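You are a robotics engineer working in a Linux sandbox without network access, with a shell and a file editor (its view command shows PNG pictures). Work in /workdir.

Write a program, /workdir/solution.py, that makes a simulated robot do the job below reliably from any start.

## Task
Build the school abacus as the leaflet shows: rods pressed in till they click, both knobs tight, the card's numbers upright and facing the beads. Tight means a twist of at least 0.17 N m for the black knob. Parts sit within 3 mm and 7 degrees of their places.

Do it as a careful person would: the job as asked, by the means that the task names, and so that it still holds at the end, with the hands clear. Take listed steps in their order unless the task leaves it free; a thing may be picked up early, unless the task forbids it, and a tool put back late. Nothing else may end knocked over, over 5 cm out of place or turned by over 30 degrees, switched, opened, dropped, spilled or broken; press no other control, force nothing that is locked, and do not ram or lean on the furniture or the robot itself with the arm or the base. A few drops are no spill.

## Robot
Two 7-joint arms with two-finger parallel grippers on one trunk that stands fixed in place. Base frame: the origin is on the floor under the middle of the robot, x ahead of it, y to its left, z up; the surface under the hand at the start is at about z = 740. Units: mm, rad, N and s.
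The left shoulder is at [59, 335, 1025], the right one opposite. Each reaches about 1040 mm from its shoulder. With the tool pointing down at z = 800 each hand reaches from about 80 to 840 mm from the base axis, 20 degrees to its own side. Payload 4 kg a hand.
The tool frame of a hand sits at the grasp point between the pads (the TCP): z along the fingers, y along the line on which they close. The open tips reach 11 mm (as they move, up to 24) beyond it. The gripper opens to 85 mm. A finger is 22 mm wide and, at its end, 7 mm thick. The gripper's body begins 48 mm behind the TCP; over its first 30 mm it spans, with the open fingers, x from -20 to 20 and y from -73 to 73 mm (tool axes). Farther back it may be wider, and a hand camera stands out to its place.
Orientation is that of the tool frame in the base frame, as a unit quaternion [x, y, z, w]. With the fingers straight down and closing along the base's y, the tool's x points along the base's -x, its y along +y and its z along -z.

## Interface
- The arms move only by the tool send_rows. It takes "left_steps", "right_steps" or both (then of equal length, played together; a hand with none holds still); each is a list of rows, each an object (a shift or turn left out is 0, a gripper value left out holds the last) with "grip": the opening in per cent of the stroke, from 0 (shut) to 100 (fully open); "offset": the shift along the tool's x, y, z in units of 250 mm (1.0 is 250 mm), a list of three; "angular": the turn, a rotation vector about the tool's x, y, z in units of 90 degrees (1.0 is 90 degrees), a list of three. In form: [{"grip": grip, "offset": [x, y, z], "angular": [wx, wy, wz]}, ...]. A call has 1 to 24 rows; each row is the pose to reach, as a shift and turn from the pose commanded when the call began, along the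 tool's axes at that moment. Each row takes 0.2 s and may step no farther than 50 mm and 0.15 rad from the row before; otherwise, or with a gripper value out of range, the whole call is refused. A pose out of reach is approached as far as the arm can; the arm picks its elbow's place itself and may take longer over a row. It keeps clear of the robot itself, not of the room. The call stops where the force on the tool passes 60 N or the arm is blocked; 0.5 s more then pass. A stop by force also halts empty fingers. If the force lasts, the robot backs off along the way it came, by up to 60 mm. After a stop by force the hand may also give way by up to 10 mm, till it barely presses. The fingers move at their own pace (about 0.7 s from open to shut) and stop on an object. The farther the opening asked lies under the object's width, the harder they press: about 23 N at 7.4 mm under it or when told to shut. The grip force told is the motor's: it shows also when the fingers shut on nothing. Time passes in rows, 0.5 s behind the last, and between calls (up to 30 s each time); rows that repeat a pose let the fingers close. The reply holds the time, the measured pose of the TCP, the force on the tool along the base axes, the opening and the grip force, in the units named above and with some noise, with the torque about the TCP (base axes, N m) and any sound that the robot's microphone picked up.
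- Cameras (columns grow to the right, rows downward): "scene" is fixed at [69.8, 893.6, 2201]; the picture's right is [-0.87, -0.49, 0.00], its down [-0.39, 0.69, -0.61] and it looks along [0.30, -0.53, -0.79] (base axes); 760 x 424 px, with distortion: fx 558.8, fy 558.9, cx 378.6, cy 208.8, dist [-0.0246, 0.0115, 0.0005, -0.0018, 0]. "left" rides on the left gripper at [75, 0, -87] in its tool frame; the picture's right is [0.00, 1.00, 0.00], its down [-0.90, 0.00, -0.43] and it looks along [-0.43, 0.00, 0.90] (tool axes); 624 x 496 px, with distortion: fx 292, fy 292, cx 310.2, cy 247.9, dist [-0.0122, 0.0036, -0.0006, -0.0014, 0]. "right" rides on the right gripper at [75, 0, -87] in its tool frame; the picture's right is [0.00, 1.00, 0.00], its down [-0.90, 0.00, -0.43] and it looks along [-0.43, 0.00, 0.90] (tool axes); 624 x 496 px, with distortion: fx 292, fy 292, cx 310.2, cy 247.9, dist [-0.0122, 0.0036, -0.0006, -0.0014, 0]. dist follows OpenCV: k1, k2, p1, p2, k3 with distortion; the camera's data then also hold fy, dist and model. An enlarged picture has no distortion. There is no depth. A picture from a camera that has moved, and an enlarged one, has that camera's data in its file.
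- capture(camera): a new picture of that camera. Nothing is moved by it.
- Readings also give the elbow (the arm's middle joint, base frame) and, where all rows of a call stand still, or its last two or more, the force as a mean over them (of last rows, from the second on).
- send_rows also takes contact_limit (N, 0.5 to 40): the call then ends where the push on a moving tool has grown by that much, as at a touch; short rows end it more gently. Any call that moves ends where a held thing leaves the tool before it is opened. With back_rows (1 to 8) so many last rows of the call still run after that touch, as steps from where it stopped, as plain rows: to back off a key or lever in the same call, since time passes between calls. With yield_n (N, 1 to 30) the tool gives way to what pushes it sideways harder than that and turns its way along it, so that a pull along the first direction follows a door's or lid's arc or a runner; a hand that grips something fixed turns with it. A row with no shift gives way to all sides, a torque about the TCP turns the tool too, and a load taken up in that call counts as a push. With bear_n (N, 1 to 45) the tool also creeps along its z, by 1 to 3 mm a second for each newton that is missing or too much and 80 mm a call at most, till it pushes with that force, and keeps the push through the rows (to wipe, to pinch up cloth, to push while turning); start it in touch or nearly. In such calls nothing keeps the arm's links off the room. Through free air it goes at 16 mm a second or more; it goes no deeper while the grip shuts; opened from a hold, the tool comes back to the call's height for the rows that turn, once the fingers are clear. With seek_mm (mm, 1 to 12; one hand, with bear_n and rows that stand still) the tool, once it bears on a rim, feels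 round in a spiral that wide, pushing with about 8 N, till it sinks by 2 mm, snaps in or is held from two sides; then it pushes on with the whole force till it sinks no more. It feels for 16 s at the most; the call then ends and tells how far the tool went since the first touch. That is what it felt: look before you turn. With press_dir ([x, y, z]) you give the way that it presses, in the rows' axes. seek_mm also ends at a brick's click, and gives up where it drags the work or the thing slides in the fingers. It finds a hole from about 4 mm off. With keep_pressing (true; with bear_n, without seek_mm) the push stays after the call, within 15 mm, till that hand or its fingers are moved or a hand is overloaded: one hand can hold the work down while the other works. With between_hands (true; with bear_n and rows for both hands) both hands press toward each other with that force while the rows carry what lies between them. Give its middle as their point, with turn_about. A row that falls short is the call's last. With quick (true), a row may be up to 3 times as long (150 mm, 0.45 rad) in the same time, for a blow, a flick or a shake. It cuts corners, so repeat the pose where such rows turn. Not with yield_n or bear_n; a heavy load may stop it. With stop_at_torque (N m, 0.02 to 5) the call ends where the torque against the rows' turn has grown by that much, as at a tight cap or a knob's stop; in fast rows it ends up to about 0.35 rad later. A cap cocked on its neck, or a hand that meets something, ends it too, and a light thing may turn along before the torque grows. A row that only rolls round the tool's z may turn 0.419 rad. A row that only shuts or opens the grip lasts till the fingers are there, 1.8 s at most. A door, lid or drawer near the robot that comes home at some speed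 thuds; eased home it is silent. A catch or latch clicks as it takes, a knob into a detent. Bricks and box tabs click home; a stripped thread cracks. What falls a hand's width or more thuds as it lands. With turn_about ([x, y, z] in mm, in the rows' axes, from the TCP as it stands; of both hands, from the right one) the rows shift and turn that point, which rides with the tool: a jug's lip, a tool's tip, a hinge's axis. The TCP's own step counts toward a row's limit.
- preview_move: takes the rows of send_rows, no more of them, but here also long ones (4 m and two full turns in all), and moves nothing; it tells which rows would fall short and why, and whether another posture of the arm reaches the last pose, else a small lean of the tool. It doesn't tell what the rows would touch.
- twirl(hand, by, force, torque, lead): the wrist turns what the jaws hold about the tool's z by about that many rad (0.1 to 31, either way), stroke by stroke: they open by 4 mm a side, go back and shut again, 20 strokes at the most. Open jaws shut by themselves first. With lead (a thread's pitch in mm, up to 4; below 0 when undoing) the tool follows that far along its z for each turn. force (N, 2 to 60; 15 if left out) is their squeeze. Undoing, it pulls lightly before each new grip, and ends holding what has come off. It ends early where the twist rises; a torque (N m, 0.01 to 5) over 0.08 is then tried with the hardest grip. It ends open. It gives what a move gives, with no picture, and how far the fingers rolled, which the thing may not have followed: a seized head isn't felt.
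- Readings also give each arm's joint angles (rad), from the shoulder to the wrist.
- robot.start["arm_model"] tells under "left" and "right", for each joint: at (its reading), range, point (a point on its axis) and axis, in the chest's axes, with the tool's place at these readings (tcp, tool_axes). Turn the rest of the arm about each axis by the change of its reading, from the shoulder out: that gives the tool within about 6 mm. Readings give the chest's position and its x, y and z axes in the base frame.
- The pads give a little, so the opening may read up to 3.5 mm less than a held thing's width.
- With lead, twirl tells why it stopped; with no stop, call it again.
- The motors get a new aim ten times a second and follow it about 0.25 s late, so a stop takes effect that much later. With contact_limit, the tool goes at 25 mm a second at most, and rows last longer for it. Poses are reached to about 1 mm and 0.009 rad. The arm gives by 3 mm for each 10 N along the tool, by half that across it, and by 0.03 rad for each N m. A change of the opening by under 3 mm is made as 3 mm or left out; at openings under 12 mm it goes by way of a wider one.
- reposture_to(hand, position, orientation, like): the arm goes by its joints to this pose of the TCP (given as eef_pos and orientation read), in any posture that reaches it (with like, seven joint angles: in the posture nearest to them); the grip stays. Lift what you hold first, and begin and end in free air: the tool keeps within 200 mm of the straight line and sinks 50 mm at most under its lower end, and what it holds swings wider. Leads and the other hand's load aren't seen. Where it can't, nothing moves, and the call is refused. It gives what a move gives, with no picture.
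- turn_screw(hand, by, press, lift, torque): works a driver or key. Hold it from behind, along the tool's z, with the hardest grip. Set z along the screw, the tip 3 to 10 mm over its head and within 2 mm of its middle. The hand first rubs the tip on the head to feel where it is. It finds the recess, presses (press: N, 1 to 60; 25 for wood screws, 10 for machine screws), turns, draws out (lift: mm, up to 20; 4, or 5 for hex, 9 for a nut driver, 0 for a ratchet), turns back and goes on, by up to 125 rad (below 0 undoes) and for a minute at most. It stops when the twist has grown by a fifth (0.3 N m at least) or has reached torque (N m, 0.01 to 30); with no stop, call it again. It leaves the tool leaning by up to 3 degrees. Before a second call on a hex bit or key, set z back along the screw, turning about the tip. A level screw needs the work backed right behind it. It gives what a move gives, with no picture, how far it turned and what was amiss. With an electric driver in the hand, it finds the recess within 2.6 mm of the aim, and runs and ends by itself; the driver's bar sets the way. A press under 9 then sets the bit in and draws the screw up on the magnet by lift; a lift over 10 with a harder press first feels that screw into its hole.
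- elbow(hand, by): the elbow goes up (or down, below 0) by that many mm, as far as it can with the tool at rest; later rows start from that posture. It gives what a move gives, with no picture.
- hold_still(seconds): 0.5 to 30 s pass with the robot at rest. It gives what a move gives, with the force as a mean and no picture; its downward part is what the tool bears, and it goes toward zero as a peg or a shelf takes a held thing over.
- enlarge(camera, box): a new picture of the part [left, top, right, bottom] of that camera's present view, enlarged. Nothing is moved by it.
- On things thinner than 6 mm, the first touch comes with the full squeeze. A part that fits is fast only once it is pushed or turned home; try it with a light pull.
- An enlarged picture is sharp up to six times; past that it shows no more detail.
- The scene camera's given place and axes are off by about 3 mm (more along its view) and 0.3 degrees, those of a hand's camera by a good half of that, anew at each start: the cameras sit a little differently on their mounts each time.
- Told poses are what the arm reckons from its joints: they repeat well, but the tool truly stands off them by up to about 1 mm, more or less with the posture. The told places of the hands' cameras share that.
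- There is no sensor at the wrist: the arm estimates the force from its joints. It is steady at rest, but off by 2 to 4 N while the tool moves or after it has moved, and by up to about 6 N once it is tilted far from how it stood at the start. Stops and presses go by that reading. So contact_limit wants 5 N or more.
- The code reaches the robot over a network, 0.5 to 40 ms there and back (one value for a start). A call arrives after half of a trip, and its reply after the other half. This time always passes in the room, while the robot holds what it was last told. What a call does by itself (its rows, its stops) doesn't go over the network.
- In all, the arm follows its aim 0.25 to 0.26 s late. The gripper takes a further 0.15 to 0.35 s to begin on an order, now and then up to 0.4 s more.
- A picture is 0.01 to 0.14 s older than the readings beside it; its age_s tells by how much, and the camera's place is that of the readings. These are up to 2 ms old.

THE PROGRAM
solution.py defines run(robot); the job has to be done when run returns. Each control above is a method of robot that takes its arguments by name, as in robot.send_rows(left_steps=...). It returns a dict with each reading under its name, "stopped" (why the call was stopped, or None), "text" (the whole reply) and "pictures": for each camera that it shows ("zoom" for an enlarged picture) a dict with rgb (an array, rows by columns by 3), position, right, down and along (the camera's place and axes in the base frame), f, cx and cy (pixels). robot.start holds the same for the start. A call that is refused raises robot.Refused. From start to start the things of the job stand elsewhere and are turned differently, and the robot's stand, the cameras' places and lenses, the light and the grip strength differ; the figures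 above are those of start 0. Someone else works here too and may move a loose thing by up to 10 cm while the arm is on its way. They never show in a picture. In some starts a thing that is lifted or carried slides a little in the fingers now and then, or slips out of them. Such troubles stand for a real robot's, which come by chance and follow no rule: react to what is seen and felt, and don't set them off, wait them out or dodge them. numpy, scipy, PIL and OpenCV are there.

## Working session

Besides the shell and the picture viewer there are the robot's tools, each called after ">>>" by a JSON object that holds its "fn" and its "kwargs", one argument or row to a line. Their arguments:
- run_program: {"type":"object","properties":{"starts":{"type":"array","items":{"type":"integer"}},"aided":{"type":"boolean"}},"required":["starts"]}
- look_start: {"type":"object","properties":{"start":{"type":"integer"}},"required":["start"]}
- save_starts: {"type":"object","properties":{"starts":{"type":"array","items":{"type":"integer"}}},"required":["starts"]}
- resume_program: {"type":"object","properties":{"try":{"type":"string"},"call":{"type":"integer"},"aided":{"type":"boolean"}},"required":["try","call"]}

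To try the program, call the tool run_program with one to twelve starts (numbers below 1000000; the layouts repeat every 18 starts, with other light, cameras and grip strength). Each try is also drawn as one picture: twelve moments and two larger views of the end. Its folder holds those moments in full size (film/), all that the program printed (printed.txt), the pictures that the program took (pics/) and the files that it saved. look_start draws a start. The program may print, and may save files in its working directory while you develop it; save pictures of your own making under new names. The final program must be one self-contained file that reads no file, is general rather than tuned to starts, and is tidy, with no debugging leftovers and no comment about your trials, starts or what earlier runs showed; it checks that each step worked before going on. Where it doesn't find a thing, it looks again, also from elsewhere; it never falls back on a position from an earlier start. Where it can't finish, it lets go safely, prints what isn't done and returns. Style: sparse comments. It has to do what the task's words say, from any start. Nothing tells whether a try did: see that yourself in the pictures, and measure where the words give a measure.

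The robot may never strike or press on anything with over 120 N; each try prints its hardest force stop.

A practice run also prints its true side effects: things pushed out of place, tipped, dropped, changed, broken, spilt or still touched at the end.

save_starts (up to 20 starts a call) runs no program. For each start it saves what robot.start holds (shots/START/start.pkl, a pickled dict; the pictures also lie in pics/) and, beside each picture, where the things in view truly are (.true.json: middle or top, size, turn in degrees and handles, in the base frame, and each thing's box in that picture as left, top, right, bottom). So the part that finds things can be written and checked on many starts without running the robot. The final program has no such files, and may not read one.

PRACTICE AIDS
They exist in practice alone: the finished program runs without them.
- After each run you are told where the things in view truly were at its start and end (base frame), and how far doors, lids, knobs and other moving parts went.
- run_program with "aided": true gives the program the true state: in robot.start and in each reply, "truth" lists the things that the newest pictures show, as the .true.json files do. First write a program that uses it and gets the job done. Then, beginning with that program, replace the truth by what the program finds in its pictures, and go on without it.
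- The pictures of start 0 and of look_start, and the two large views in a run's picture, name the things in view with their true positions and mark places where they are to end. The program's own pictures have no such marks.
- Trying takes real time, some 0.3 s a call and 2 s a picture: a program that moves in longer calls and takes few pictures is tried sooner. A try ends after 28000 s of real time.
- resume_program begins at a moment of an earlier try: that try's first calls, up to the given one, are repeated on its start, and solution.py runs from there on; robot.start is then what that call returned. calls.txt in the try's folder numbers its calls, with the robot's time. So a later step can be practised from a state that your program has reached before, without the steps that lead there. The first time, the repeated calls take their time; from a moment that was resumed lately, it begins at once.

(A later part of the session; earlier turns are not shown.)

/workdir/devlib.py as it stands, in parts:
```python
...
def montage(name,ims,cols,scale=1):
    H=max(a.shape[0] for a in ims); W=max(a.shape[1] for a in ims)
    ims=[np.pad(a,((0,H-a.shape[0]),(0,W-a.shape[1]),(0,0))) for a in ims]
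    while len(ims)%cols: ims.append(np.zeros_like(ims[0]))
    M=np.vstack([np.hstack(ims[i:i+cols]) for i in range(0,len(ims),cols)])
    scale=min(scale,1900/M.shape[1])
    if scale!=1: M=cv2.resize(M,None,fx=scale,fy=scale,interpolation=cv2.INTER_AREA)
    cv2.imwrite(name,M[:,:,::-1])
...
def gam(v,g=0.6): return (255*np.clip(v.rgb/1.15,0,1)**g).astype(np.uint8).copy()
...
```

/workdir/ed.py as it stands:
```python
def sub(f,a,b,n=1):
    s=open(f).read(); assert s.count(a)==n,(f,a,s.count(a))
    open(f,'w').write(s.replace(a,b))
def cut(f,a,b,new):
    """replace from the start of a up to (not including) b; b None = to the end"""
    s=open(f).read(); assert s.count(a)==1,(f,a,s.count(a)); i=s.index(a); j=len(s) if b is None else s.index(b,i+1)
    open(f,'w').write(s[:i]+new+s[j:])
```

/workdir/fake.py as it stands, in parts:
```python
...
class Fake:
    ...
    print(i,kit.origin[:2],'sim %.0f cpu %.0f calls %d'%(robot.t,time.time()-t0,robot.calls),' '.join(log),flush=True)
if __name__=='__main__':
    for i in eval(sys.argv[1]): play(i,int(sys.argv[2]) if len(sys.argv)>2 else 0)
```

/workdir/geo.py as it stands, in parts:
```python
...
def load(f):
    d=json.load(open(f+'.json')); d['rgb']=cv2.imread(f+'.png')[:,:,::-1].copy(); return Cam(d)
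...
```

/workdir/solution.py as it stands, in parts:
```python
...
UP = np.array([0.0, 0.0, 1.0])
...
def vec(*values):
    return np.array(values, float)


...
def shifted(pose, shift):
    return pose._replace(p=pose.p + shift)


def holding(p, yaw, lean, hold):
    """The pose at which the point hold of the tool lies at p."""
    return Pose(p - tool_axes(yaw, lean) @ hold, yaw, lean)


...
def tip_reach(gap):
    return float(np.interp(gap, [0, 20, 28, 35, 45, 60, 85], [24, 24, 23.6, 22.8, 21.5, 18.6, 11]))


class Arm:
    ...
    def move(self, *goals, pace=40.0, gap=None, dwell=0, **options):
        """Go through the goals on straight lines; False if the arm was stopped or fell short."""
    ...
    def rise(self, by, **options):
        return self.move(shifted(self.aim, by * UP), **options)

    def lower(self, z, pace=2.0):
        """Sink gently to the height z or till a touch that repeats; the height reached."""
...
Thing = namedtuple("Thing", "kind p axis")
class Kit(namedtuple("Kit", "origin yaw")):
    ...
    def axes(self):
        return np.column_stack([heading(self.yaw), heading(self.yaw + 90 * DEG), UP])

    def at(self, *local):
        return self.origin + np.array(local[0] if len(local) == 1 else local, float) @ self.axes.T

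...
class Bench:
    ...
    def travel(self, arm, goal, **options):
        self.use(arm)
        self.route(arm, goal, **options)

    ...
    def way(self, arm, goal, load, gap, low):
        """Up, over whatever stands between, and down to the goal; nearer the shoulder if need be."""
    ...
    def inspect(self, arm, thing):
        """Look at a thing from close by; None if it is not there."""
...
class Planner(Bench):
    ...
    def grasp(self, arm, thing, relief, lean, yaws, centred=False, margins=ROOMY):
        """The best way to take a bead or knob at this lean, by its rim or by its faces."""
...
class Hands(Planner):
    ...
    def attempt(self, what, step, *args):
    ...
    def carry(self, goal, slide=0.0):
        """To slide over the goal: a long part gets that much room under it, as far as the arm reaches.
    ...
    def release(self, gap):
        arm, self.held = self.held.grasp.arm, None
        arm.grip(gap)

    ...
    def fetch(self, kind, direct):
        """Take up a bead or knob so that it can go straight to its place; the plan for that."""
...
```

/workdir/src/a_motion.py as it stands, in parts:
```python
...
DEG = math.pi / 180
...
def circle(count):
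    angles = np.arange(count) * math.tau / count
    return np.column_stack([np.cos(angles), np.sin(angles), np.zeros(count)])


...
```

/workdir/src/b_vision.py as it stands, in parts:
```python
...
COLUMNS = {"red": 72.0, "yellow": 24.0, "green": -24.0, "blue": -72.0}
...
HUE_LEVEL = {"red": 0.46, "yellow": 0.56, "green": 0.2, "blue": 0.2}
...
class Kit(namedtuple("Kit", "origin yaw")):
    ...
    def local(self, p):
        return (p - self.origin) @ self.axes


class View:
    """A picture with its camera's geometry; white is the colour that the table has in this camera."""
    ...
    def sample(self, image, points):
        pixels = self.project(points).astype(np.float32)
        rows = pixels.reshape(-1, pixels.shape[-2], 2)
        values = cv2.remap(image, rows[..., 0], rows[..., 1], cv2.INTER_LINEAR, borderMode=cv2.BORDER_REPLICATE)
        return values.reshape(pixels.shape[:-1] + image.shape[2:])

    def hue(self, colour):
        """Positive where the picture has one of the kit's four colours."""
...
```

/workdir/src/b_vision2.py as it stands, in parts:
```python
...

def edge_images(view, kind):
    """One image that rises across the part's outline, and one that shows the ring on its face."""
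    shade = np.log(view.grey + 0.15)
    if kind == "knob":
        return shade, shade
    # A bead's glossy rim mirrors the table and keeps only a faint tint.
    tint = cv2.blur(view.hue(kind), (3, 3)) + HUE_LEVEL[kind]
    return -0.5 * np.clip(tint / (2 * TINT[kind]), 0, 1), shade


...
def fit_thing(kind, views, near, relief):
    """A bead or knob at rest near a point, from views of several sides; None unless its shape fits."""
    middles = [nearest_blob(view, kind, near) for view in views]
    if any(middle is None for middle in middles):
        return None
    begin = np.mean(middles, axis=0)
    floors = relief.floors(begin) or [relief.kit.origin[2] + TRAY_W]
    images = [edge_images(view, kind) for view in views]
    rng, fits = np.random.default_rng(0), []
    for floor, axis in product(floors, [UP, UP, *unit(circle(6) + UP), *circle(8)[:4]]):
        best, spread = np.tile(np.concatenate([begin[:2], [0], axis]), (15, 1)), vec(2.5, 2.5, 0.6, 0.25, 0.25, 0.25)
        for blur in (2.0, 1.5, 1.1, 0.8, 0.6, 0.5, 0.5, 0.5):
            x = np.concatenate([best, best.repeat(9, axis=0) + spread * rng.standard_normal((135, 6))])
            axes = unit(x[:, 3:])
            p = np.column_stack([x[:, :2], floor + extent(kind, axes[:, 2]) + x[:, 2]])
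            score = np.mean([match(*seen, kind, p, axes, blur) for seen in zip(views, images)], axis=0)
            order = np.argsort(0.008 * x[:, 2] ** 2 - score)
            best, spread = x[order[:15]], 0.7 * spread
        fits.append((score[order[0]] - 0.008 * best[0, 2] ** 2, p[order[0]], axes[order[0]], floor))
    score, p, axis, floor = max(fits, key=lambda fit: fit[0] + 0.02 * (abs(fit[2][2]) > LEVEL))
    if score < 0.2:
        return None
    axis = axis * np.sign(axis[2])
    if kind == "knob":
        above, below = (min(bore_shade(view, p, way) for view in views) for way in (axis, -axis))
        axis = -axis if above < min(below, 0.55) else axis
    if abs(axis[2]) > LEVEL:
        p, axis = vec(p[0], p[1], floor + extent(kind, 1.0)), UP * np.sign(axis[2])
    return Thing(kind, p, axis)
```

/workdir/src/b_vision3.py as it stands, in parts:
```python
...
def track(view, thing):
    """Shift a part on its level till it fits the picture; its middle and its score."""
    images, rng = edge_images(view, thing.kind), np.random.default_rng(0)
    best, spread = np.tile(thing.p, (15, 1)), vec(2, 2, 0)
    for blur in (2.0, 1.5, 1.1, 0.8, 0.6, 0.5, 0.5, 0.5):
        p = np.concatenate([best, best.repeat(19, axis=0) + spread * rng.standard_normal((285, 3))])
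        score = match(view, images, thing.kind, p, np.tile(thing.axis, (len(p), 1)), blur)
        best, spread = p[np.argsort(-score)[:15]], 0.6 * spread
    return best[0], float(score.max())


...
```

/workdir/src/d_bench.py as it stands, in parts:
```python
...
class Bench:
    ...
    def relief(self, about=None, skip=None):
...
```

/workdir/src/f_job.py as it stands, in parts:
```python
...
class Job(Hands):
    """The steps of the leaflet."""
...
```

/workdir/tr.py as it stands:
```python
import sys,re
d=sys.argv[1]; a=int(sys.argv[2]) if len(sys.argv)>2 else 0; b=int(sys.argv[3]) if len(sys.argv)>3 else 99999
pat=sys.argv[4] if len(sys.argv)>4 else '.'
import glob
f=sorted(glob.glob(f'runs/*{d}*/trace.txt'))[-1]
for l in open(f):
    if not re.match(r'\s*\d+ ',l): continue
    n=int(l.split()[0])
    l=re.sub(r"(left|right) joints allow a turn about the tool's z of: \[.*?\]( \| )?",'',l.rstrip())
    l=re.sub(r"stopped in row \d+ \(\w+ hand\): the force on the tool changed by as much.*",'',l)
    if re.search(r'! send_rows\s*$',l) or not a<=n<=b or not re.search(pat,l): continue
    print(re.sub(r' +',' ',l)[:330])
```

View /workdir/tmp/a.png

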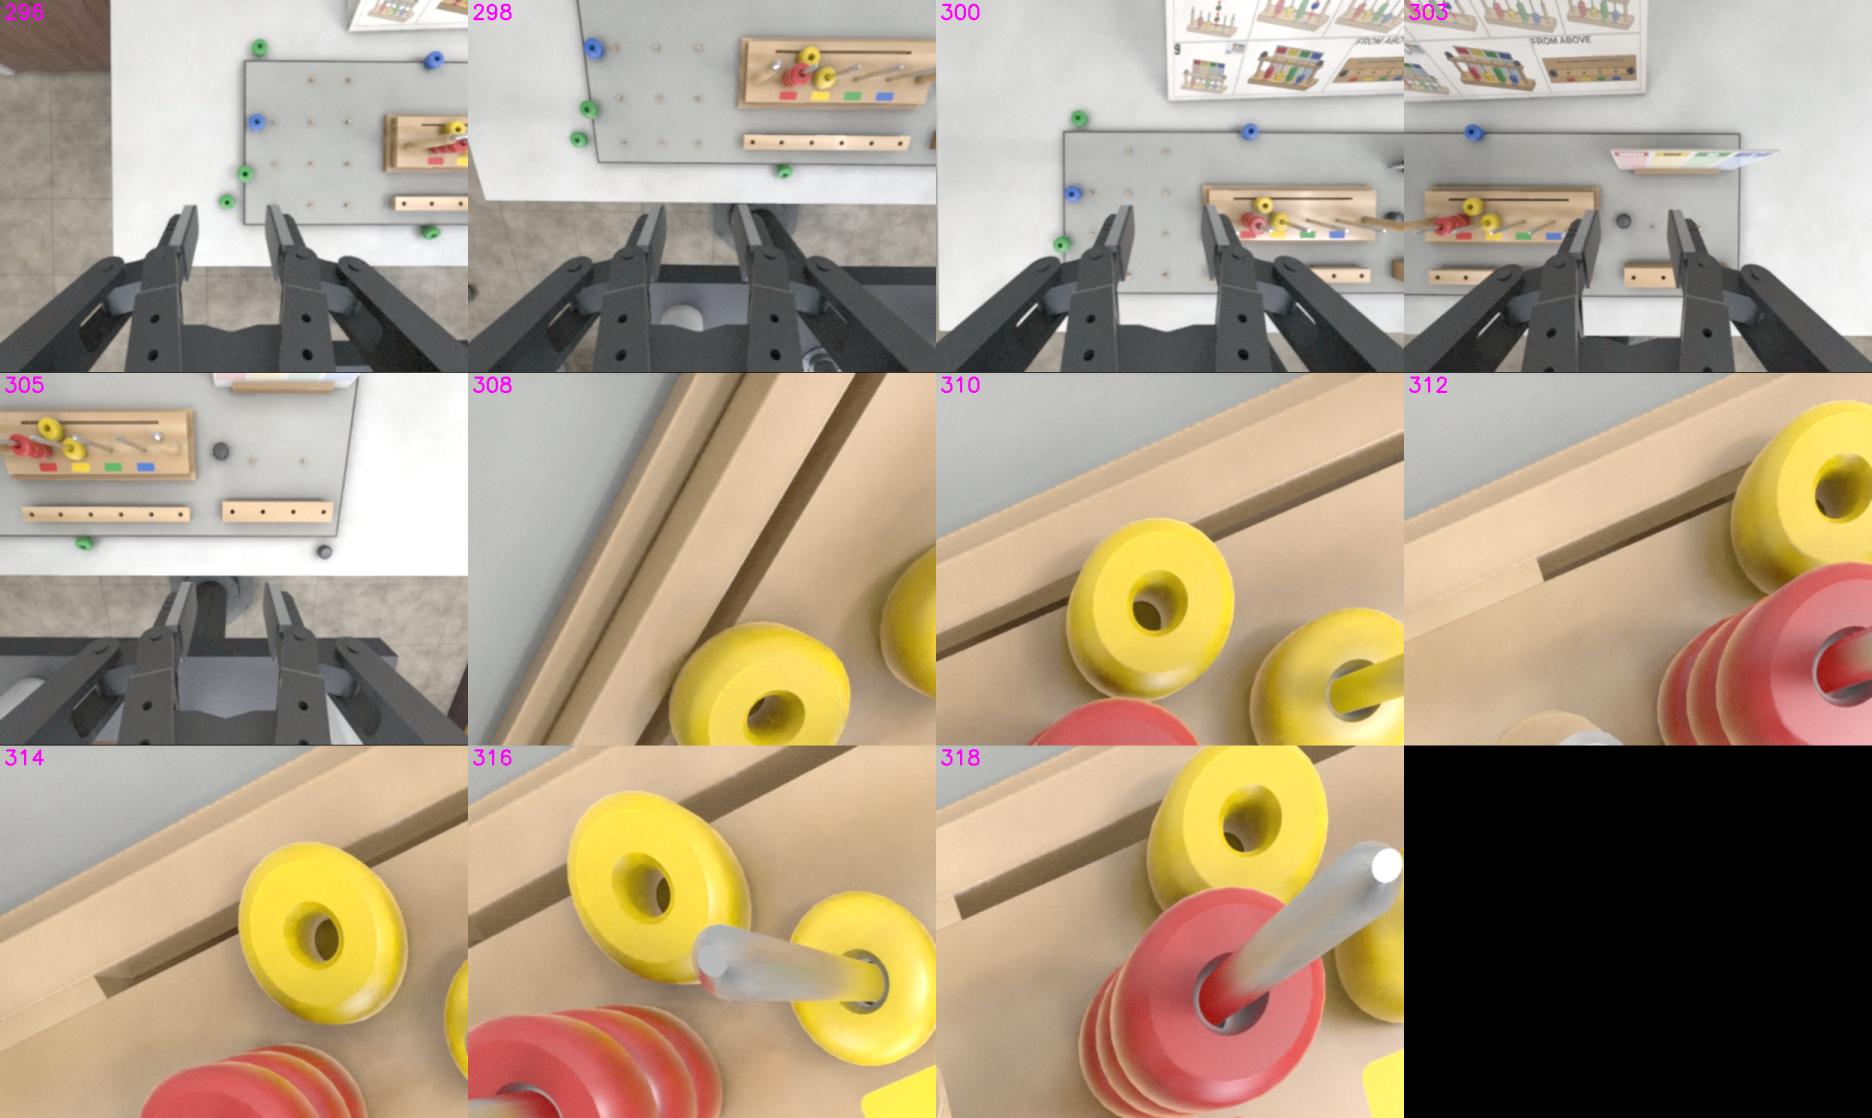

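```bash
cd /workdir; cat > tl.py <<'E'
from devlib import *
class Entry(dict):
    def __missing__(s,k):
        assert k=='view'
        return View(dict(s['picture'],rgb=cv2.imdecode(s['picture']['rgb'],1)),s['white'],*s['eye'])
def tlog(d):
    f=sorted(glob.glob(f'runs/*{d}*/log.pkl'))[-1]; L=pickle.load(open(f,'rb')); out={}
    for e in L:
        e['kit']=e['kit'] and Kit(*e['kit']); out[e['no']]=Entry(e)
    return out
def shows(items,cols=4,scale=0.6,name='tmp/a.png'):
    ims=[]
    for d,nos in items:
        L=tlog(d)
        for n in nos:
            if n in L: im=gam(L[n]['view']); cv2.putText(im,d[-3:]+' '+str(n),(5,25),0,0.9,(255,0,255),2); ims.append(im)
    montage(name,ims,cols,scale)
def show(d,nos,*a,**k): shows([(d,nos)],*a,**k)
if __name__=='__main__': show(sys.argv[1],eval(sys.argv[2]),*map(eval,sys.argv[3:]))
E
python3 - <<'E'
from tl import *
shows((('045_start139',[185,187]),('045_start143',[186,188]),('045_start136',[528,530,533,535,576,578]),('045_start133',range(300,325))),4,0.6)
E
python3 tr.py 045_start133 285 345 | grep -v "survey -\?[0-9]" | cut -c1-200
```

```text
 285 508 grip = 40 -> 40.3 at (-1.6 -63.6 116.9) F[ 1.3 -0.8 -0.2]
 287 510 DROP 1 blue 0 -66
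 289 512 count_beads pic289 -> 1
 289 512 attempt recover . blue .
 298 526 survey_table = knob(-123.9 -181.3 -20.9) blue(3.5 -42.4 7.0) knob(-58.0 -410.0 -20.0)
 298 526 inspect l blue(3.5 -42.4 7.0)
 303 537 fit_thing pic301 -> blue(3.6 -49.0 13.6) t48/-133 err=[ 1.2 1.1 -6.6] t130
 303 537 plan_relay = None
 303 537 drag blue(3.6 -49.0 13.6) t48/-133
 303 537 plan_drag = None
 303 537 plan_relay = P[c10.6 G[l c8.4 (3.6 -49.0 31.7) y-97 l0 hold[ 0. 0. 18.1] gap34] above (97.7 28.7 26.1) y-75 l30 sink 20]
 305 543 track pic305 -> . 0.39 d=[-2. 2.6 0. ]
 305 543 take G[l c8.4 (3.6 -49.0 31.7) y-97 l0 hold[ 0. 0. 18.1] gap34] . 25
 307 546 grip = 0 -> 14.1 at (4.0 -49.3 32.8) F[ 0.7 -0.2 2.1]
 308 548 grip = 34 -> 34.4 at (3.9 -49.0 32.3) F[0.8 0.1 0.3]
 309 548 XX take Missed('the grip missed')
 309 548 put_back
 318 563 survey_table = knob(-123.9 -181.3 -20.9) blue(9.1 -40.5 7.0) knob(-58.0 -410.0 -20.0)
 318 563 inspect l blue(9.1 -40.5 7.0)
 323 575 fit_thing pic321 -> blue(6.1 -49.8 14.1) t50/-24 err=[ 1.6 0.3 -4.1] t96
 323 575 plan_relay = None
 323 575 plan_relay = None
 323 575 drag blue(6.1 -49.8 14.1) t50/-24
 323 575 plan_drag = None
 323 575 put_back
 332 591 survey_table = knob(-123.9 -181.3 -20.9) blue(9.1 -40.4 7.0) knob(-58.0 -408.0 -20.0)
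 332 591 inspect l blue(9.1 -40.4 7.0)
 337 602 fit_thing pic335 -> blue(5.9 -49.6 13.5) t49/-23 err=[ 1.4 0.5 -4.8] t96
 337 602 plan_relay = None
 337 602 drag blue(5.9 -49.6 13.5) t49/-23
 337 602 plan_drag = None
 337 602 plan_relay = None
 337 602 put_back
```

View /workdir/tmp/a.png

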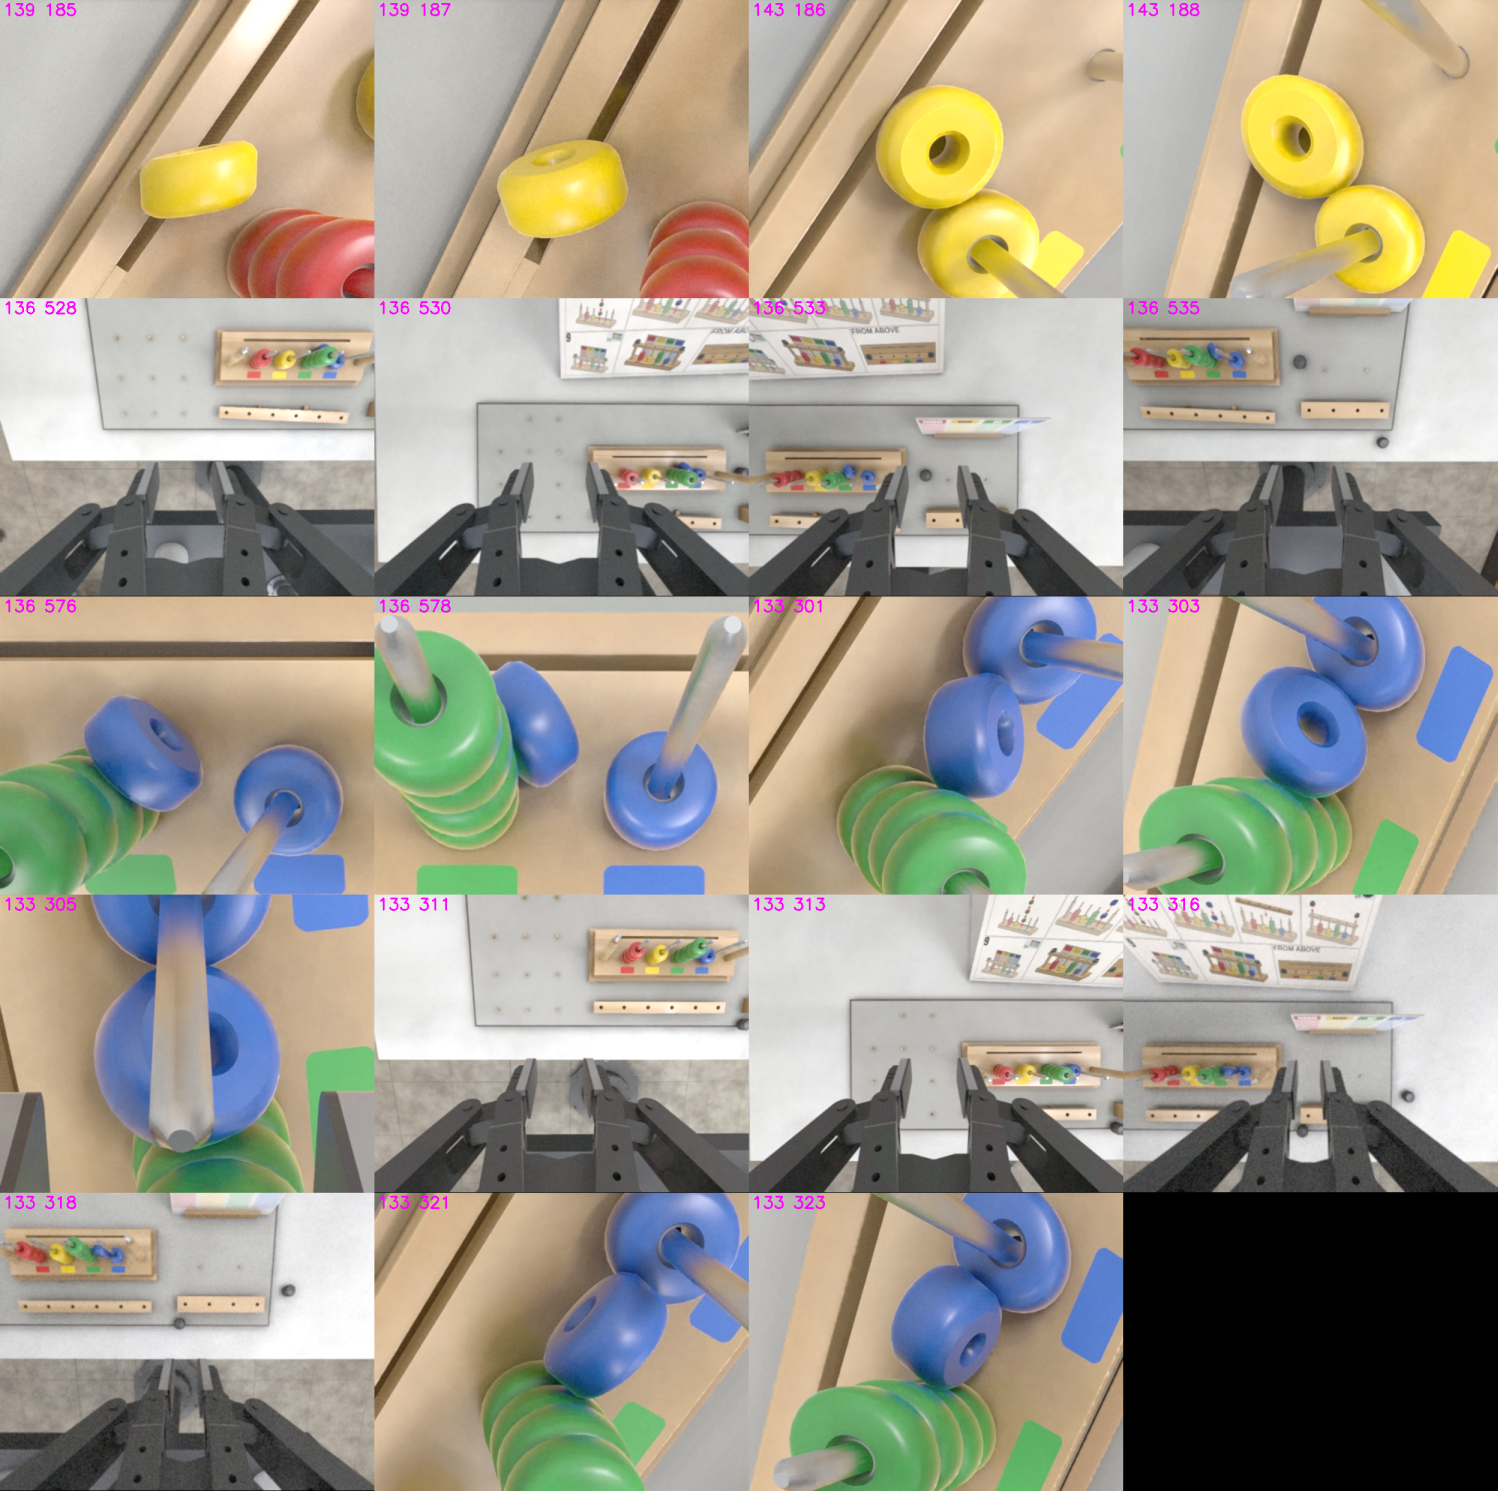

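```bash
cd /workdir; t(){ python3 tr.py $1 $2 $3 | grep -v "survey -\?[0-9]" | grep -v survey_table| cut -c1-200; echo; }; n=$(grep "DROP 4" runs/045_start134/trace.txt | awk '{print $1}'); t 045_start134 $n $((n+30)); n=$(grep "DROP 9 " runs/045_start141/trace.txt | awk '{print $1}'); t 045_start141 $n $((n+30)); grep -h -A6 "plan_drag = P" runs/045_*/trace.txt | grep -E "plan_drag|fit_thing|lower" | cut -c1-170 | head -60
```

```text
 331 588 DROP 4 green 19 11
 333 589 count_beads pic333 -> 3
 333 589 attempt recover . green .
 357 624 inspect r green(116.0 -206.0 -20.0)
 361 631 fit_thing pic359 -> green(118.3 -207.9 -8.5) t89/-48 err=[1.4 0.7 0.2] t90
 361 631 plan_relay = None
 361 631 drag green(118.3 -207.9 -8.5) t89/-48
 361 631 plan_drag = P[c3.3 G[r c0.0 (127.2 -207.8 29.3) y180 l0 hold[ 9. 0. 24.] gap0] above (147.2 -207.8 29.3) y180 l0 sink 0]

 607 1063 DROP 9 blue 24 -64
 609 1064 count_beads pic609 -> 1
 609 1064 attempt recover . blue .
 618 1078 inspect r blue(167.5 -157.8 -20.2)
 622 1085 fit_thing pic620 -> blue(169.3 -163.0 -27.0) t0/0
 622 1085 plan_relay = None
 622 1085 drag blue(169.3 -163.0 -27.0) t0/0
 622 1085 plan_drag = None
 622 1085 plan_relay = None
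 622 1085 put_back
 632 1107 inspect r blue(167.5 -157.8 -20.2)
 636 1113 fit_thing pic634 -> blue(169.2 -163.1 -27.0) t0/0
 636 1113 plan_relay = None
 636 1113 plan_relay = None
 636 1113 drag blue(169.2 -163.1 -27.0) t0/0
 636 1113 plan_drag = None
 636 1113 put_back

 250   440    plan_drag = P[c0.5 G[l c0.0 (-143.7 227.5 16.8) y-90 l0 hold[ 0.  0. 24.] gap0] above (-162.1 235.1 16.8) y-90 l0 sink 0]
 253   450    lower = (-143.2 227.7 15.5) z789.7 (asked 786.1) F[0.1 0.  0.8] gap0.0
 259   455    fit_thing pic257 -> green(-161.5 223.9 -27.0) t0/0  err=[-1.1  0.3  0.2] t180
 361   631    plan_drag = P[c3.3 G[r c0.0 (127.2 -207.8 29.3) y180 l0 hold[ 9.  0. 24.] gap0] above (147.2 -207.8 29.3) y180 l0 sink 0]
 365   646    lower = (127.4 -207.9 28.6) z802.3 (asked 798.1) F[ 0.4 -0.3  1.5] gap0.0
 371   656    fit_thing pic369 -> green(117.3 -208.9 -9.0) t90/-51  err=[ 0.5 -0.3 -0.2] t90
 371   656    plan_drag = P[c4.8 G[r c0.0 (126.3 -208.8 28.8) y0 l0 hold[-9.  0. 24.] gap0] above (133.9 -190.3 28.8) y0 l0 sink 0]
 374   666    lower = (126.7 -208.5 28.8) z802.5 (asked 797.6) F[ 1.1 -0.8  0.9] gap0.0
 380   675    fit_thing pic378 -> green(125.7 -201.2 -8.2) t89/-49  err=[-0.1  0.4  0.6] t90
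 380   675    plan_drag = P[c2.5 G[r c0.0 (134.7 -201.0 29.6) y180 l0 hold[ 9.  0. 24.] gap0] above (153.1 -193.4 29.6) y180 l0 sink 0]
 383   688    lower = (134.8 -200.8 28.2) z801.9 (asked 798.4) F[1.1 0.1 3.6] gap0.0
 389   697    fit_thing pic387 -> green(133.7 -194.3 -8.0) t89/128  err=[-0.2  0.3  0.8] t90
 389   697    plan_drag = P[c1.6 G[r c0.0 (133.8 -194.4 29.9) y0 l0 hold[ 0.  0. 24.] gap0] above (133.8 -174.4 29.9) y0 l0 sink 0]
 392   708    lower = (134.1 -194.4 28.6) z802.3 (asked 798.6) F[ 0.8 -0.8  0.7] gap0.0
 398   717    fit_thing pic396 -> green(125.0 -178.5 -15.0) t0/0  err=[ 0.1  0.1 -0.3] t180
 398   717    plan_drag = P[c5.1 G[r c0.0 (125.0 -168.7 17.8) y-90 l30 hold[-10.   0.  24.] gap0] above (125.0 -148.7 17.8) y-90 l30 sink 0]
 401   731    lower = (125.2 -168.0 19.1) z792.8 (asked 786.5) F[ 1.7 -0.7  0.7] gap0.0
 407   739    fit_thing pic405 -> green(124.3 -178.5 -15.0) t0/0  err=[ 0.4  0.  -0.3] t180
 407   739    plan_drag = P[c5.1 G[r c0.0 (124.3 -168.7 17.8) y-90 l30 hold[-10.   0.  24.] gap0] above (124.3 -148.7 17.8) y-90 l30 sink 0]
 410   752    lower = (124.0 -168.6 19.1) z792.8 (asked 786.5) F[ 1.8 -0.3 -0.6] gap0.0
 416   762    fit_thing pic414 -> green(124.0 -178.4 -15.0) t0/0  err=[ 0.1  0.2 -0.3] t180
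 416   762    plan_drag = P[c5.1 G[r c0.0 (124.0 -168.6 17.8) y-90 l30 hold[-10.   0.  24.] gap0] above (124.0 -148.6 17.8) y-90 l30 sink 0]
 419   775    lower = (124.3 -168.3 19.0) z792.7 (asked 786.5) F[ 2.3 -1.1  0.6] gap0.0
 425   783    fit_thing pic423 -> green(124.4 -178.5 -15.0) t0/0  err=[ 0.5  0.1 -0.3] t180
 425   783    plan_drag = P[c5.1 G[r c0.0 (124.4 -168.7 17.8) y-90 l30 hold[-10.   0.  24.] gap0] above (124.4 -148.7 17.8) y-90 l30 sink 0]
 428   797    lower = (124.6 -168.8 19.2) z792.9 (asked 786.5) F[ 2.1 -0.8  1.3] gap0.0
 434   806    fit_thing pic432 -> green(125.0 -179.6 -15.0) t0/0  err=[ 0.2 -0.  -0.3] t180
 434   806    plan_drag = None
 449   791    plan_drag = P[c3.3 G[r c0.0 (109.9 -154.2 17.8) y-60 l30 hold[-10.   0.  24.] gap0] above (124.0 -140.1 17.8) y-60 l30 sink 0]
 452   802    lower = (110.3 -154.3 17.7) z791.9 (asked 787.0) F[ 2.5 -1.1  2.9] gap0.0
 458   810    fit_thing pic456 -> green(106.5 -161.2 -15.0) t0/0  err=[ 0.  -0.7  0.2] t0
 350   596    plan_drag = P[c1.7 G[l c0.0 (36.6 -45.8 38.0) y-30 l0 hold[-9.  0. 24.] gap0] above (56.6 -45.8 38.0) y-30 l0 sink 0]
 353   607    lower = (36.3 -45.8 37.4) z811.5 (asked 807.1) F[-0.2  0.7  1.1] gap0.0
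 359   616    fit_thing pic357 -> blue(22.7 -40.4 7.0) t0/0  err=[ 0.3 -1.5  0.1] t0
 556   951    plan_drag = P[c4.2 G[l c0.0 (-71.3 -20.9 29.0) y-45 l0 hold[ 0.  0. 24.] gap0] above (-57.2 -6.8 29.0) y-45 l0 sink 0]
 562   963    lower = (-71.4 -21.9 27.7) z801.8 (asked 798.1) F[-1.4 -0.9  0.2] gap0.0
 568   970    fit_thing pic566 -> blue(-71.0 -16.6 -15.0) t0/0  err=[ 1.2 -1.3  0.1] t180
 649  1081    plan_drag = P[c0.9 G[l c0.0 (-32.2 -61.6 38.0) y-15 l0 hold[ 9.  0. 24.] gap0] above (-52.2 -61.6 38.0) y-15 l0 sink 0]
 653  1098    lower = (-32.3 -61.4 37.3) z812.2 (asked 807.4) F[-1.7  0.6  2.5] gap0.0
 660  1113    fit_thing pic658 -> green(-17.0 -63.5 7.0) t0/0  err=[0.  0.6 0.4] t0
 561   985    plan_drag = P[c3.7 G[l c0.0 (-7.0 -53.5 52.0) y-75 l0 hold[-9.  0. 24.] gap0] above (-27.0 -53.5 52.0) y-75 l0 sink 0]
 564   993    lower = (-6.0 -53.7 50.8) z824.4 (asked 820.6) F[0.8 0.6 7.9] gap0.0
 570  1002    fit_thing pic568 -> blue(-18.7 -41.2 13.7) t88/36  err=[-0.3 -0.8  0.2] t90
 611  1068    plan_drag = P[c4.1 G[l c0.0 (-24.3 -93.7 39.8) y-15 l30 hold[-10.   0.  24.] gap0] above (-44.3 -93.7 39.8) y-15 l30 sink 0]
 615  1084    lower = (-24.3 -93.6 40.0) z813.6 (asked 808.9) F[-0.1  0.2  3. ] gap0.0
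 622  1099    fit_thing pic620 -> blue(-12.6 -96.0 7.0) t0/0  err=[0.5 0.6 0.1] t180
 622  1099    plan_drag = P[c2.1 G[r c0.0 (-27.3 -96.2 38.0) y-15 l0 hold[ 9.  0. 24.] gap0] above (-45.8 -103.8 38.0) y-15 l0 sink 0]
 625  1112    lower = (-26.9 -95.7 37.4) z811.5 (asked 807.1) F[-0.5 -0.5  1.5] gap0.0
 631  1121    fit_thing pic629 -> blue(-11.2 -95.1 7.0) t0/0  err=[-0.1  0.5  0.1] t180
 631  1121    plan_drag = P[c4.9 G[l c0.0 (-20.9 -95.9 39.8) y15 l30 hold[-10.   0.  24.] gap0] above (-40.9 -95.9 39.8) y15 l30 sink 0]
 634  1137    lower = (-20.0 -96.2 40.2) z813.8 (asked 808.9) F[-1.2 -0.9  8. ] gap0.0
 641  1152    fit_thing pic639 -> blue(-11.0 -96.0 7.0) t0/0  err=[0.1 0.6 0.1] t180
 660  1193    plan_drag = P[c4.9 G[l c0.0 (-20.9 -96.4 39.8) y15 l30 hold[-10.   0.  24.] gap0] above (-40.9 -96.4 39.8) y15 l30 sink 0]
 664  1210    lower = (-20.9 -96.1 40.5) z814.1 (asked 808.9) F[-0.5 -0.2  1.7] gap0.0
 671  1225    fit_thing pic669 -> blue(-9.0 -97.6 7.0) t0/0  err=[0.  0.  0.1] t180
 716  1315    plan_drag = P[c2.3 G[l c0.0 (38.0 -84.6 39.4) y-0 l10 hold[-10.   0.  24.] gap0] above (56.5 -92.2 39.4) y-0 l10 sink 0]
 719  1326    lower = (38.8 -83.6 39.3) z812.9 (asked 807.9) F[-0.1 -1.2  2.6] gap0.0
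 726  1341    fit_thing pic724 -> blue(26.6 -82.1 7.0) t0/0  err=[-0.1  0.3  0.1] t180
 726  1341    plan_drag = P[c2.3 G[l c0.0 (38.3 -84.6 39.4) y-0 l10 hold[-10.   0.  24.] gap0] above (56.7 -92.2 39.4) y-0 l10 sink 0]
 729  1356    lower = (39.3 -84.6 39.4) z813.0 (asked 808.5) F[ 0.2 -0.6  7.5] gap0.0
```

```bash
cd /workdir; cat > mk_fits.py <<'E'
from tl import *
out=[]
for f in sorted(glob.glob('runs/%s_*/log.pkl'%sys.argv[1])):
    d=f.split('/')[1]; L=pickle.load(open(f,'rb')); stacks=dict.fromkeys(COLUMNS,0); cur=None; truth_=None
    for e in L:
        for n in e['notes']:
            if n[0]=='count_beads': stacks[n[1][2]]=n[2]
            if n[0]=='fit_thing':
                key=(n[1][0],tuple(n[1][2]))
                if cur is None or cur['key']!=key or len(cur['views'])>=len(n[1][1]): cur=dict(key=key,d=d,no=e['no'],views=[],kit=e['kit'],stacks=dict(stacks),old=n[2],truth=[]); out.append(cur)
                cur['views'].append((e['picture'],e['white'],e['eye'])); cur['truth']+=e['truth'] or []
seen=set(); res=[]
for c in out:
    k=(c['d'],c['key'][0],tuple(np.round(np.array(c['key'][1])/4)))
    if k not in seen: seen.add(k); res.append(c)
pickle.dump(res,open('tmp/fits%s.pkl'%sys.argv[1],'wb')); print(len(res))
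E
cat > t_fits.py <<'E'
from fake import *
C=pickle.load(open('tmp/fits%s.pkl'%sys.argv[1],'rb')); mode=sys.argv[2]; part=int(sys.argv[3]); job=Job(Fake(0)); job.rods=set(COLUMNS); job.spare_rods=(); errs=[]
for c in C[part::2]:
    kind,near=c['key'][0],np.array(c['key'][1]); kit=job.kit=Kit(*c['kit']); job.stacks=c['stacks']; q=kit.local(near)
    onbase=-45<q[0]<60 and abs(q[1])<145
    if mode=='base' and not onbase or mode=='rest' and onbase: continue
    views=[View(dict(p,rgb=cv2.imdecode(p['rgb'],1)),w,*e) for p,w,e in c['views']]
    r=fit_thing(kind,views,near,job.relief(near))
    T=[t for t in c['truth'] if kind in t['name'] and (kind=='knob' or np.hypot(*(kit.local(np.array(t['centre'],float))[:2]-(0,COLUMNS[kind])))>5)]
    t=min(T,key=lambda t:np.linalg.norm(near-t['centre'])) if T else None
    if t and np.linalg.norm((near-t['centre'])[:2])>28: t=None
    if r is None and t is None: continue
    if r is not None and t is not None:
        e=r.p-t['centre']; dt=math.acos(abs(r.axis[2]))/DEG-min(t['tilt'],180-t['tilt']); errs.append([np.linalg.norm(e[:2]),abs(e[2]),abs(dt)])
        if np.linalg.norm(e)<3.5 and abs(dt)<15: continue
    print(c['d'][-3:],c['no'],kind,'near',q.round(),'true',t and (kit.local(np.array(t['centre'],float)).round(),t['tilt']),'fit',r and (kit.local(r.p).round(),round(math.acos(abs(r.axis[2]))/DEG)),flush=True)
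print(len(errs),np.mean(errs,axis=0),np.percentile(errs,90,axis=0))
E
python3 mk_fits.py 045; (python3 t_fits.py 045 base 0 > tmp/o0 & python3 t_fits.py 045 base 1 > tmp/o1; wait); cat tmp/o0 tmp/o1
```

```text
323
133 301 blue near [  4. -43.   8.] true (array([  2., -50.,  20.]), 130) fit (array([  4., -49.,  14.]), 46)
139 185 yellow near [38. 67.  7.] true (array([36., 69., 12.]), 90) fit None
139 896 blue near [  9. -54.   7.] true (array([  7., -49.,  14.]), 86) fit (array([  1., -74.,   7.]), 0)
143 186 yellow near [22. 13.  7.] true (array([24., 11.,  6.]), 180) fit None
143 571 green near [-7. -1.  7.] true (array([-6.,  0., 12.]), 90) fit (array([-5., -2., 14.]), 70)
20 [2.37 0.97 5.86] [2.09 2.45 5.45]
133 321 blue near [  9. -41.   8.] true (array([  4., -50.,  18.]), 96) fit (array([  6., -50.,  14.]), 48)
136 576 blue near [ 10. -48.   7.] true (array([ 13., -39.,  14.]), 89) fit None
143 260 yellow near [23.  9.  7.] true (array([24., 10.,  6.]), 180) fit None
27 [0.87 0.53 2.02] [1.51 1.11 3.05]
```

```bash
cd /workdir; cat > exp_hook.py <<'E'

def run(robot):
    job=Job(robot); job.attempt('kit',job.set_up)
    plan=job.fetch('red',job.plan_bead); arm=plan.grasp.arm
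    goal=holding(job.kit.at(5,0,7+20),plan.above.yaw,plan.above.lean,plan.grasp.hold)
    job.carry(goal); arm.lower(goal.p[2]-20,pace=4); job.release(40); arm.rise(30)
    thing=Thing('red',job.kit.at(5,0,7),None); job.loose.append(thing)
    def see():
        t=job.inspect(arm,thing); return t
    thing=see(); rng=np.random.default_rng(1)
    for name,lean,gap,press,err in [('flat',0,0,1,0),('flat',0,0,4,0),('flat',0,0,8,0),('edge',30,0,4,0),
            ('hook',30,24,2,0),('hook',30,24,2,0),('hook',20,24,2,0),('hook',20,24,2,0),('hook',40,24,2,0),('hook',40,24,2,0),('hook',10,24,2,0),('hook',30,24,2,1.5),('hook',30,24,2,-1.5),('hook',30,24,4,2.5),('hook',30,24,4,-2.5)]:
        q=job.kit.local(thing.p); way=job.kit.axes@vec(-1 if q[0]>5 else 1,0,0)
        hold=vec(-11 if lean else 0,(gap/2+3.5+err) if gap else 0,tip_reach(gap))
        start=holding(thing.p+7*UP,job.kit.yaw,lean*DEG,hold)
        job.travel(arm,shifted(start,15*UP),gap=gap)
        z=arm.lower(start.p[2]-5)-start.p[2]
        arm.rise(-press,pace=2); f0=arm.force.copy()
        ok=arm.move(shifted(arm.aim,14*way),pace=2.5,contact_limit=15); f1=arm.force.copy(); z1=arm.p[2]-start.p[2]
        arm.rise(25,pace=8); old=thing; thing=see()
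        print(name,lean,press,err,'way',way.round(),'touch %.1f then %.1f'%(z,z1),f0,f1,ok,'moved',(thing.p-old.p).round(1),flush=True)
E
(cat src/*.py; cat exp_hook.py) > solution.py
```

```text
(no output)
```

>>> {"fn": "run_program", "kwargs": {
  "starts": [136,138]
}}

```text
start 136: the program crashed; ended at 65 s after 46 calls; force stops 0; side effects: none; picture: runs/046_start136/film.png
truly, at the start (base frame, mm): red bead middle [614.0, 495.0, 747.0], turned -177.0 degrees; red bead middle [732.0, 265.0, 747.0], turned 8.0 degrees; red bead middle [494.0, 377.0, 759.0], turned 148.0 degrees; yellow bead middle [513.0, 259.0, 759.0], turned -147.0 degrees; yellow bead middle [713.0, 71.0, 753.0], turned 85.0 degrees; green bead middle [722.0, 443.0, 747.0], turned 74.0 degrees; green bead middle [508.0, 468.0, 759.0], turned -25.0 degrees; green bead middle [408.0, 146.0, 752.0], turned 109.0 degrees; green bead middle [460.0, 498.0, 747.0], turned -171.0 degrees; blue bead middle [593.0, 449.0, 759.0], turned -79.0 degrees; blue bead middle [697.0, 155.0, 759.0], turned -63.0 degrees; top rail middle [460.0, 90.0, 765.0], turned -90.0 degrees; number card middle [643.0, -180.0, 814.0], turned -90.0 degrees; steel rod middle [466.0, -111.0, 798.0], turned -90.0 degrees; steel rod middle [466.0, -157.0, 798.0], turned -90.0 degrees; steel rod middle [466.0, -204.0, 798.0], turned -90.0 degrees
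truly, at the end (base frame, mm): red bead middle [614.0, 495.0, 747.0], turned -177.0 degrees; red bead middle [732.0, 265.0, 747.0], turned 8.0 degrees; red bead middle [557.0, 90.0, 781.0], turned 148.0 degrees; yellow bead middle [513.0, 259.0, 759.0], turned -147.0 degrees; yellow bead middle [713.0, 71.0, 753.0], turned 85.0 degrees; green bead middle [722.0, 443.0, 747.0], turned 74.0 degrees; green bead middle [508.0, 468.0, 759.0], turned -25.0 degrees; green bead middle [408.0, 146.0, 752.0], turned 109.0 degrees; green bead middle [460.0, 498.0, 747.0], turned -171.0 degrees; blue bead middle [593.0, 449.0, 759.0], turned -79.0 degrees; blue bead middle [697.0, 155.0, 759.0], turned -63.0 degrees; top rail middle [460.0, 90.0, 765.0], turned -90.0 degrees; number card middle [643.0, -180.0, 814.0], turned -90.0 degrees; steel rod middle [466.0, -111.0, 798.0], turned -90.0 degrees; steel rod middle [466.0, -157.0, 798.0], turned -90.0 degrees; steel rod middle [466.0, -252.0, 798.0], turned -90.0 degrees
Traceback (most recent call last):
  File "solution.py", line 1848, in run
    q=job.kit.local(thing.p); way=job.kit.axes@vec(-1 if q[0]>5 else 1,0,0)
                    ^^^^^^^
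AttributeError: 'NoneType' object has no attribute 'p'

start 138: the program crashed; ended at 73 s after 47 calls; force stops 0; side effects: none; picture: runs/046_start138/film.png
truly, at the start (base frame, mm): red bead middle [707.0, 263.0, 759.0], turned 39.0 degrees; red bead middle [720.0, 323.0, 759.0], turned -132.0 degrees; red bead middle [589.0, 348.0, 759.0], turned 121.0 degrees; yellow bead middle [520.0, 254.0, 759.0], turned 76.0 degrees; yellow bead middle [668.0, 357.0, 759.0], turned -46.0 degrees; green bead middle [772.0, 349.0, 747.0], turned 83.0 degrees; green bead middle [497.0, 498.0, 747.0], turned 124.0 degrees; green bead middle [599.0, 402.0, 759.0], turned 57.0 degrees; green bead middle [458.0, 275.0, 752.0], turned 4.0 degrees; blue bead middle [703.0, 160.0, 759.0], turned -109.0 degrees; blue bead middle [621.0, 504.0, 747.0], turned -46.0 degrees; top rail middle [510.0, 90.0, 765.0], turned -90.0 degrees; number card middle [693.0, -180.0, 814.0], turned -90.0 degrees; steel rod middle [516.0, -111.0, 798.0], turned -90.0 degrees; steel rod middle [516.0, -157.0, 798.0], turned -90.0 degrees; steel rod middle [516.0, -204.0, 798.0], turned -90.0 degrees
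truly, at the end (base frame, mm): red bead middle [607.0, 89.0, 781.0], turned 39.0 degrees; red bead middle [720.0, 323.0, 759.0], turned -132.0 degrees; red bead middle [589.0, 348.0, 759.0], turned 121.0 degrees; yellow bead middle [520.0, 254.0, 759.0], turned 76.0 degrees; yellow bead middle [668.0, 357.0, 759.0], turned -46.0 degrees; green bead middle [772.0, 349.0, 747.0], turned 83.0 degrees; green bead middle [497.0, 498.0, 747.0], turned 124.0 degrees; green bead middle [599.0, 402.0, 759.0], turned 57.0 degrees; green bead middle [458.0, 275.0, 752.0], turned 4.0 degrees; blue bead middle [703.0, 160.0, 759.0], turned -109.0 degrees; blue bead middle [621.0, 504.0, 747.0], turned -46.0 degrees; top rail middle [510.0, 90.0, 765.0], turned -90.0 degrees; number card middle [693.0, -180.0, 814.0], turned -90.0 degrees; abacus base middle [610.0, 90.0, 808.0], turned -90.0 degrees; abacus kit board middle [610.0, 90.0, 758.0], turned -90.0 degrees; leaflet middle [898.0, 31.0, 873.0], turned -85.0 degrees
Traceback (most recent call last):
  File "solution.py", line 1848, in run
    q=job.kit.local(thing.p); way=job.kit.axes@vec(-1 if q[0]>5 else 1,0,0)
                    ^^^^^^^
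AttributeError: 'NoneType' object has no attribute 'p'
```

```bash
cd /workdir; (python3 t_fits.py 045 rest 0 > tmp/r0_old & python3 t_fits.py 045 rest 1 > tmp/r1_old; wait); cat tmp/r0_old tmp/r1_old; python3 - <<'E'
from ed import *
f='src/b_vision2.py'
sub(f,'def edge_images(view, kind):','def edge_images(view, kind, near):')
sub(f,'''    # A bead's glossy rim mirrors the table and keeps only a faint tint.
    tint = cv2.blur(view.hue(kind), (3, 3)) + HUE_LEVEL[kind]
''','''    # A bead's glossy rim mirrors the table and keeps only a faint tint; wood has a tint of its own.
    tint = cv2.blur(view.hue(kind), (3, 3)) + HUE_LEVEL[kind]
    tint -= max(0, np.median(view.sample(tint, near + 21 * circle(24))) - 0.02)
''')
sub(f,'edge_images(view, kind) for view in views]','edge_images(view, kind, middle) for view, middle in zip(views, middles)]')
sub('src/b_vision3.py','edge_images(view, thing.kind)','edge_images(view, thing.kind, thing.p)')
E
(python3 t_fits.py 045 base 0 > tmp/o0 & python3 t_fits.py 045 base 1 > tmp/o1; wait); cat tmp/o0 tmp/o1;  (python3 t_fits.py 045 rest 0 > tmp/r0 & python3 t_fits.py 045 rest 1 > tmp/r1; wait); cat tmp/r0 tmp/r1
```

```text
132 438 green near [100. -10. -12.] true (array([100., -10., -15.]), 180) fit (array([100., -12., -11.]), 21)
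137 308 blue near [208.  30. -20.] true None fit (array([209.,  28., -27.]), 0)
138 507 blue near [ -54. -106.  -20.] true (array([ -56., -100.,  -15.]), 180) fit (array([-56., -99., -12.]), 21)
140 288 green near [ 254. -214.  -20.] true None fit (array([ 256., -214.,  -27.]), 0)
141 620 blue near [ 167. -158.  -20.] true None fit (array([ 169., -163.,  -27.]), 0)
143 1065 blue near [ 178. -185.  -20.] true None fit (array([ 180., -188.,  -27.]), 0)
135 [0.88 0.42 0.48] [1.51 0.9  0.72]
132 213 green near [165. 225. -20.] true (array([168., 224., -27.]), 0) fit (array([167., 224., -23.]), 21)
134 680 blue near [ 164. -128.  -20.] true (array([ 165., -131.,  -27.]), 0) fit (array([ 166., -130.,  -24.]), 16)
140 795 blue near [220.  22. -20.] true None fit (array([223.,  18., -27.]), 0)
141 241 green near [133. 248. -20.] true None fit (array([ 87., 247., -15.]), 0)
141 648 blue near [ 170. -160.  -20.] true None fit (array([ 170., -163.,  -27.]), 0)
143 915 green near [168.  86. -20.] true None fit (array([170.,  86., -27.]), 0)
125 [0.93 0.44 0.52] [1.4  0.87 1.09]
133 301 blue near [  4. -43.   8.] true (array([  2., -50.,  20.]), 130) fit (array([  4., -49.,  14.]), 46)
139 896 blue near [  9. -54.   7.] true (array([  7., -49.,  14.]), 86) fit (array([  1., -74.,   7.]), 0)
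143 571 green near [-7. -1.  7.] true (array([-6.,  0., 12.]), 90) fit (array([-5., -2., 14.]), 70)
22 [2.22 0.99 5.42] [2.02 1.92 3.72]
133 321 blue near [  9. -41.   8.] true (array([  4., -50.,  18.]), 96) fit (array([  6., -50.,  14.]), 48)
136 576 blue near [ 10. -48.   7.] true (array([ 13., -39.,  14.]), 89) fit None
28 [0.86 0.54 1.95] [1.51 1.1  2.96]
132 438 green near [100. -10. -12.] true (array([100., -10., -15.]), 180) fit (array([100., -12., -10.]), 25)
137 308 blue near [208.  30. -20.] true None fit (array([209.,  28., -27.]), 0)
138 507 blue near [ -54. -106.  -20.] true (array([ -56., -100.,  -15.]), 180) fit (array([-56., -99., -12.]), 21)
140 288 green near [ 254. -214.  -20.] true None fit (array([ 256., -214.,  -27.]), 0)
141 620 blue near [ 167. -158.  -20.] true None fit (array([ 169., -163.,  -27.]), 0)
143 1065 blue near [ 178. -185.  -20.] true None fit (array([ 180., -188.,  -27.]), 0)
135 [0.87 0.42 0.5 ] [1.51 0.9  0.69]
132 213 green near [165. 225. -20.] true (array([168., 224., -27.]), 0) fit (array([167., 224., -23.]), 21)
134 680 blue near [ 164. -128.  -20.] true (array([ 165., -131.,  -27.]), 0) fit (array([ 166., -130.,  -24.]), 16)
140 795 blue near [220.  22. -20.] true None fit (array([223.,  18., -27.]), 0)
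141 241 green near [133. 248. -20.] true None fit (array([ 87., 247., -15.]), 0)
141 648 blue near [ 170. -160.  -20.] true None fit (array([ 170., -163.,  -27.]), 0)
143 915 green near [168.  86. -20.] true None fit (array([170.,  86., -27.]), 0)
125 [0.93 0.44 0.51] [1.41 0.87 0.97]
```

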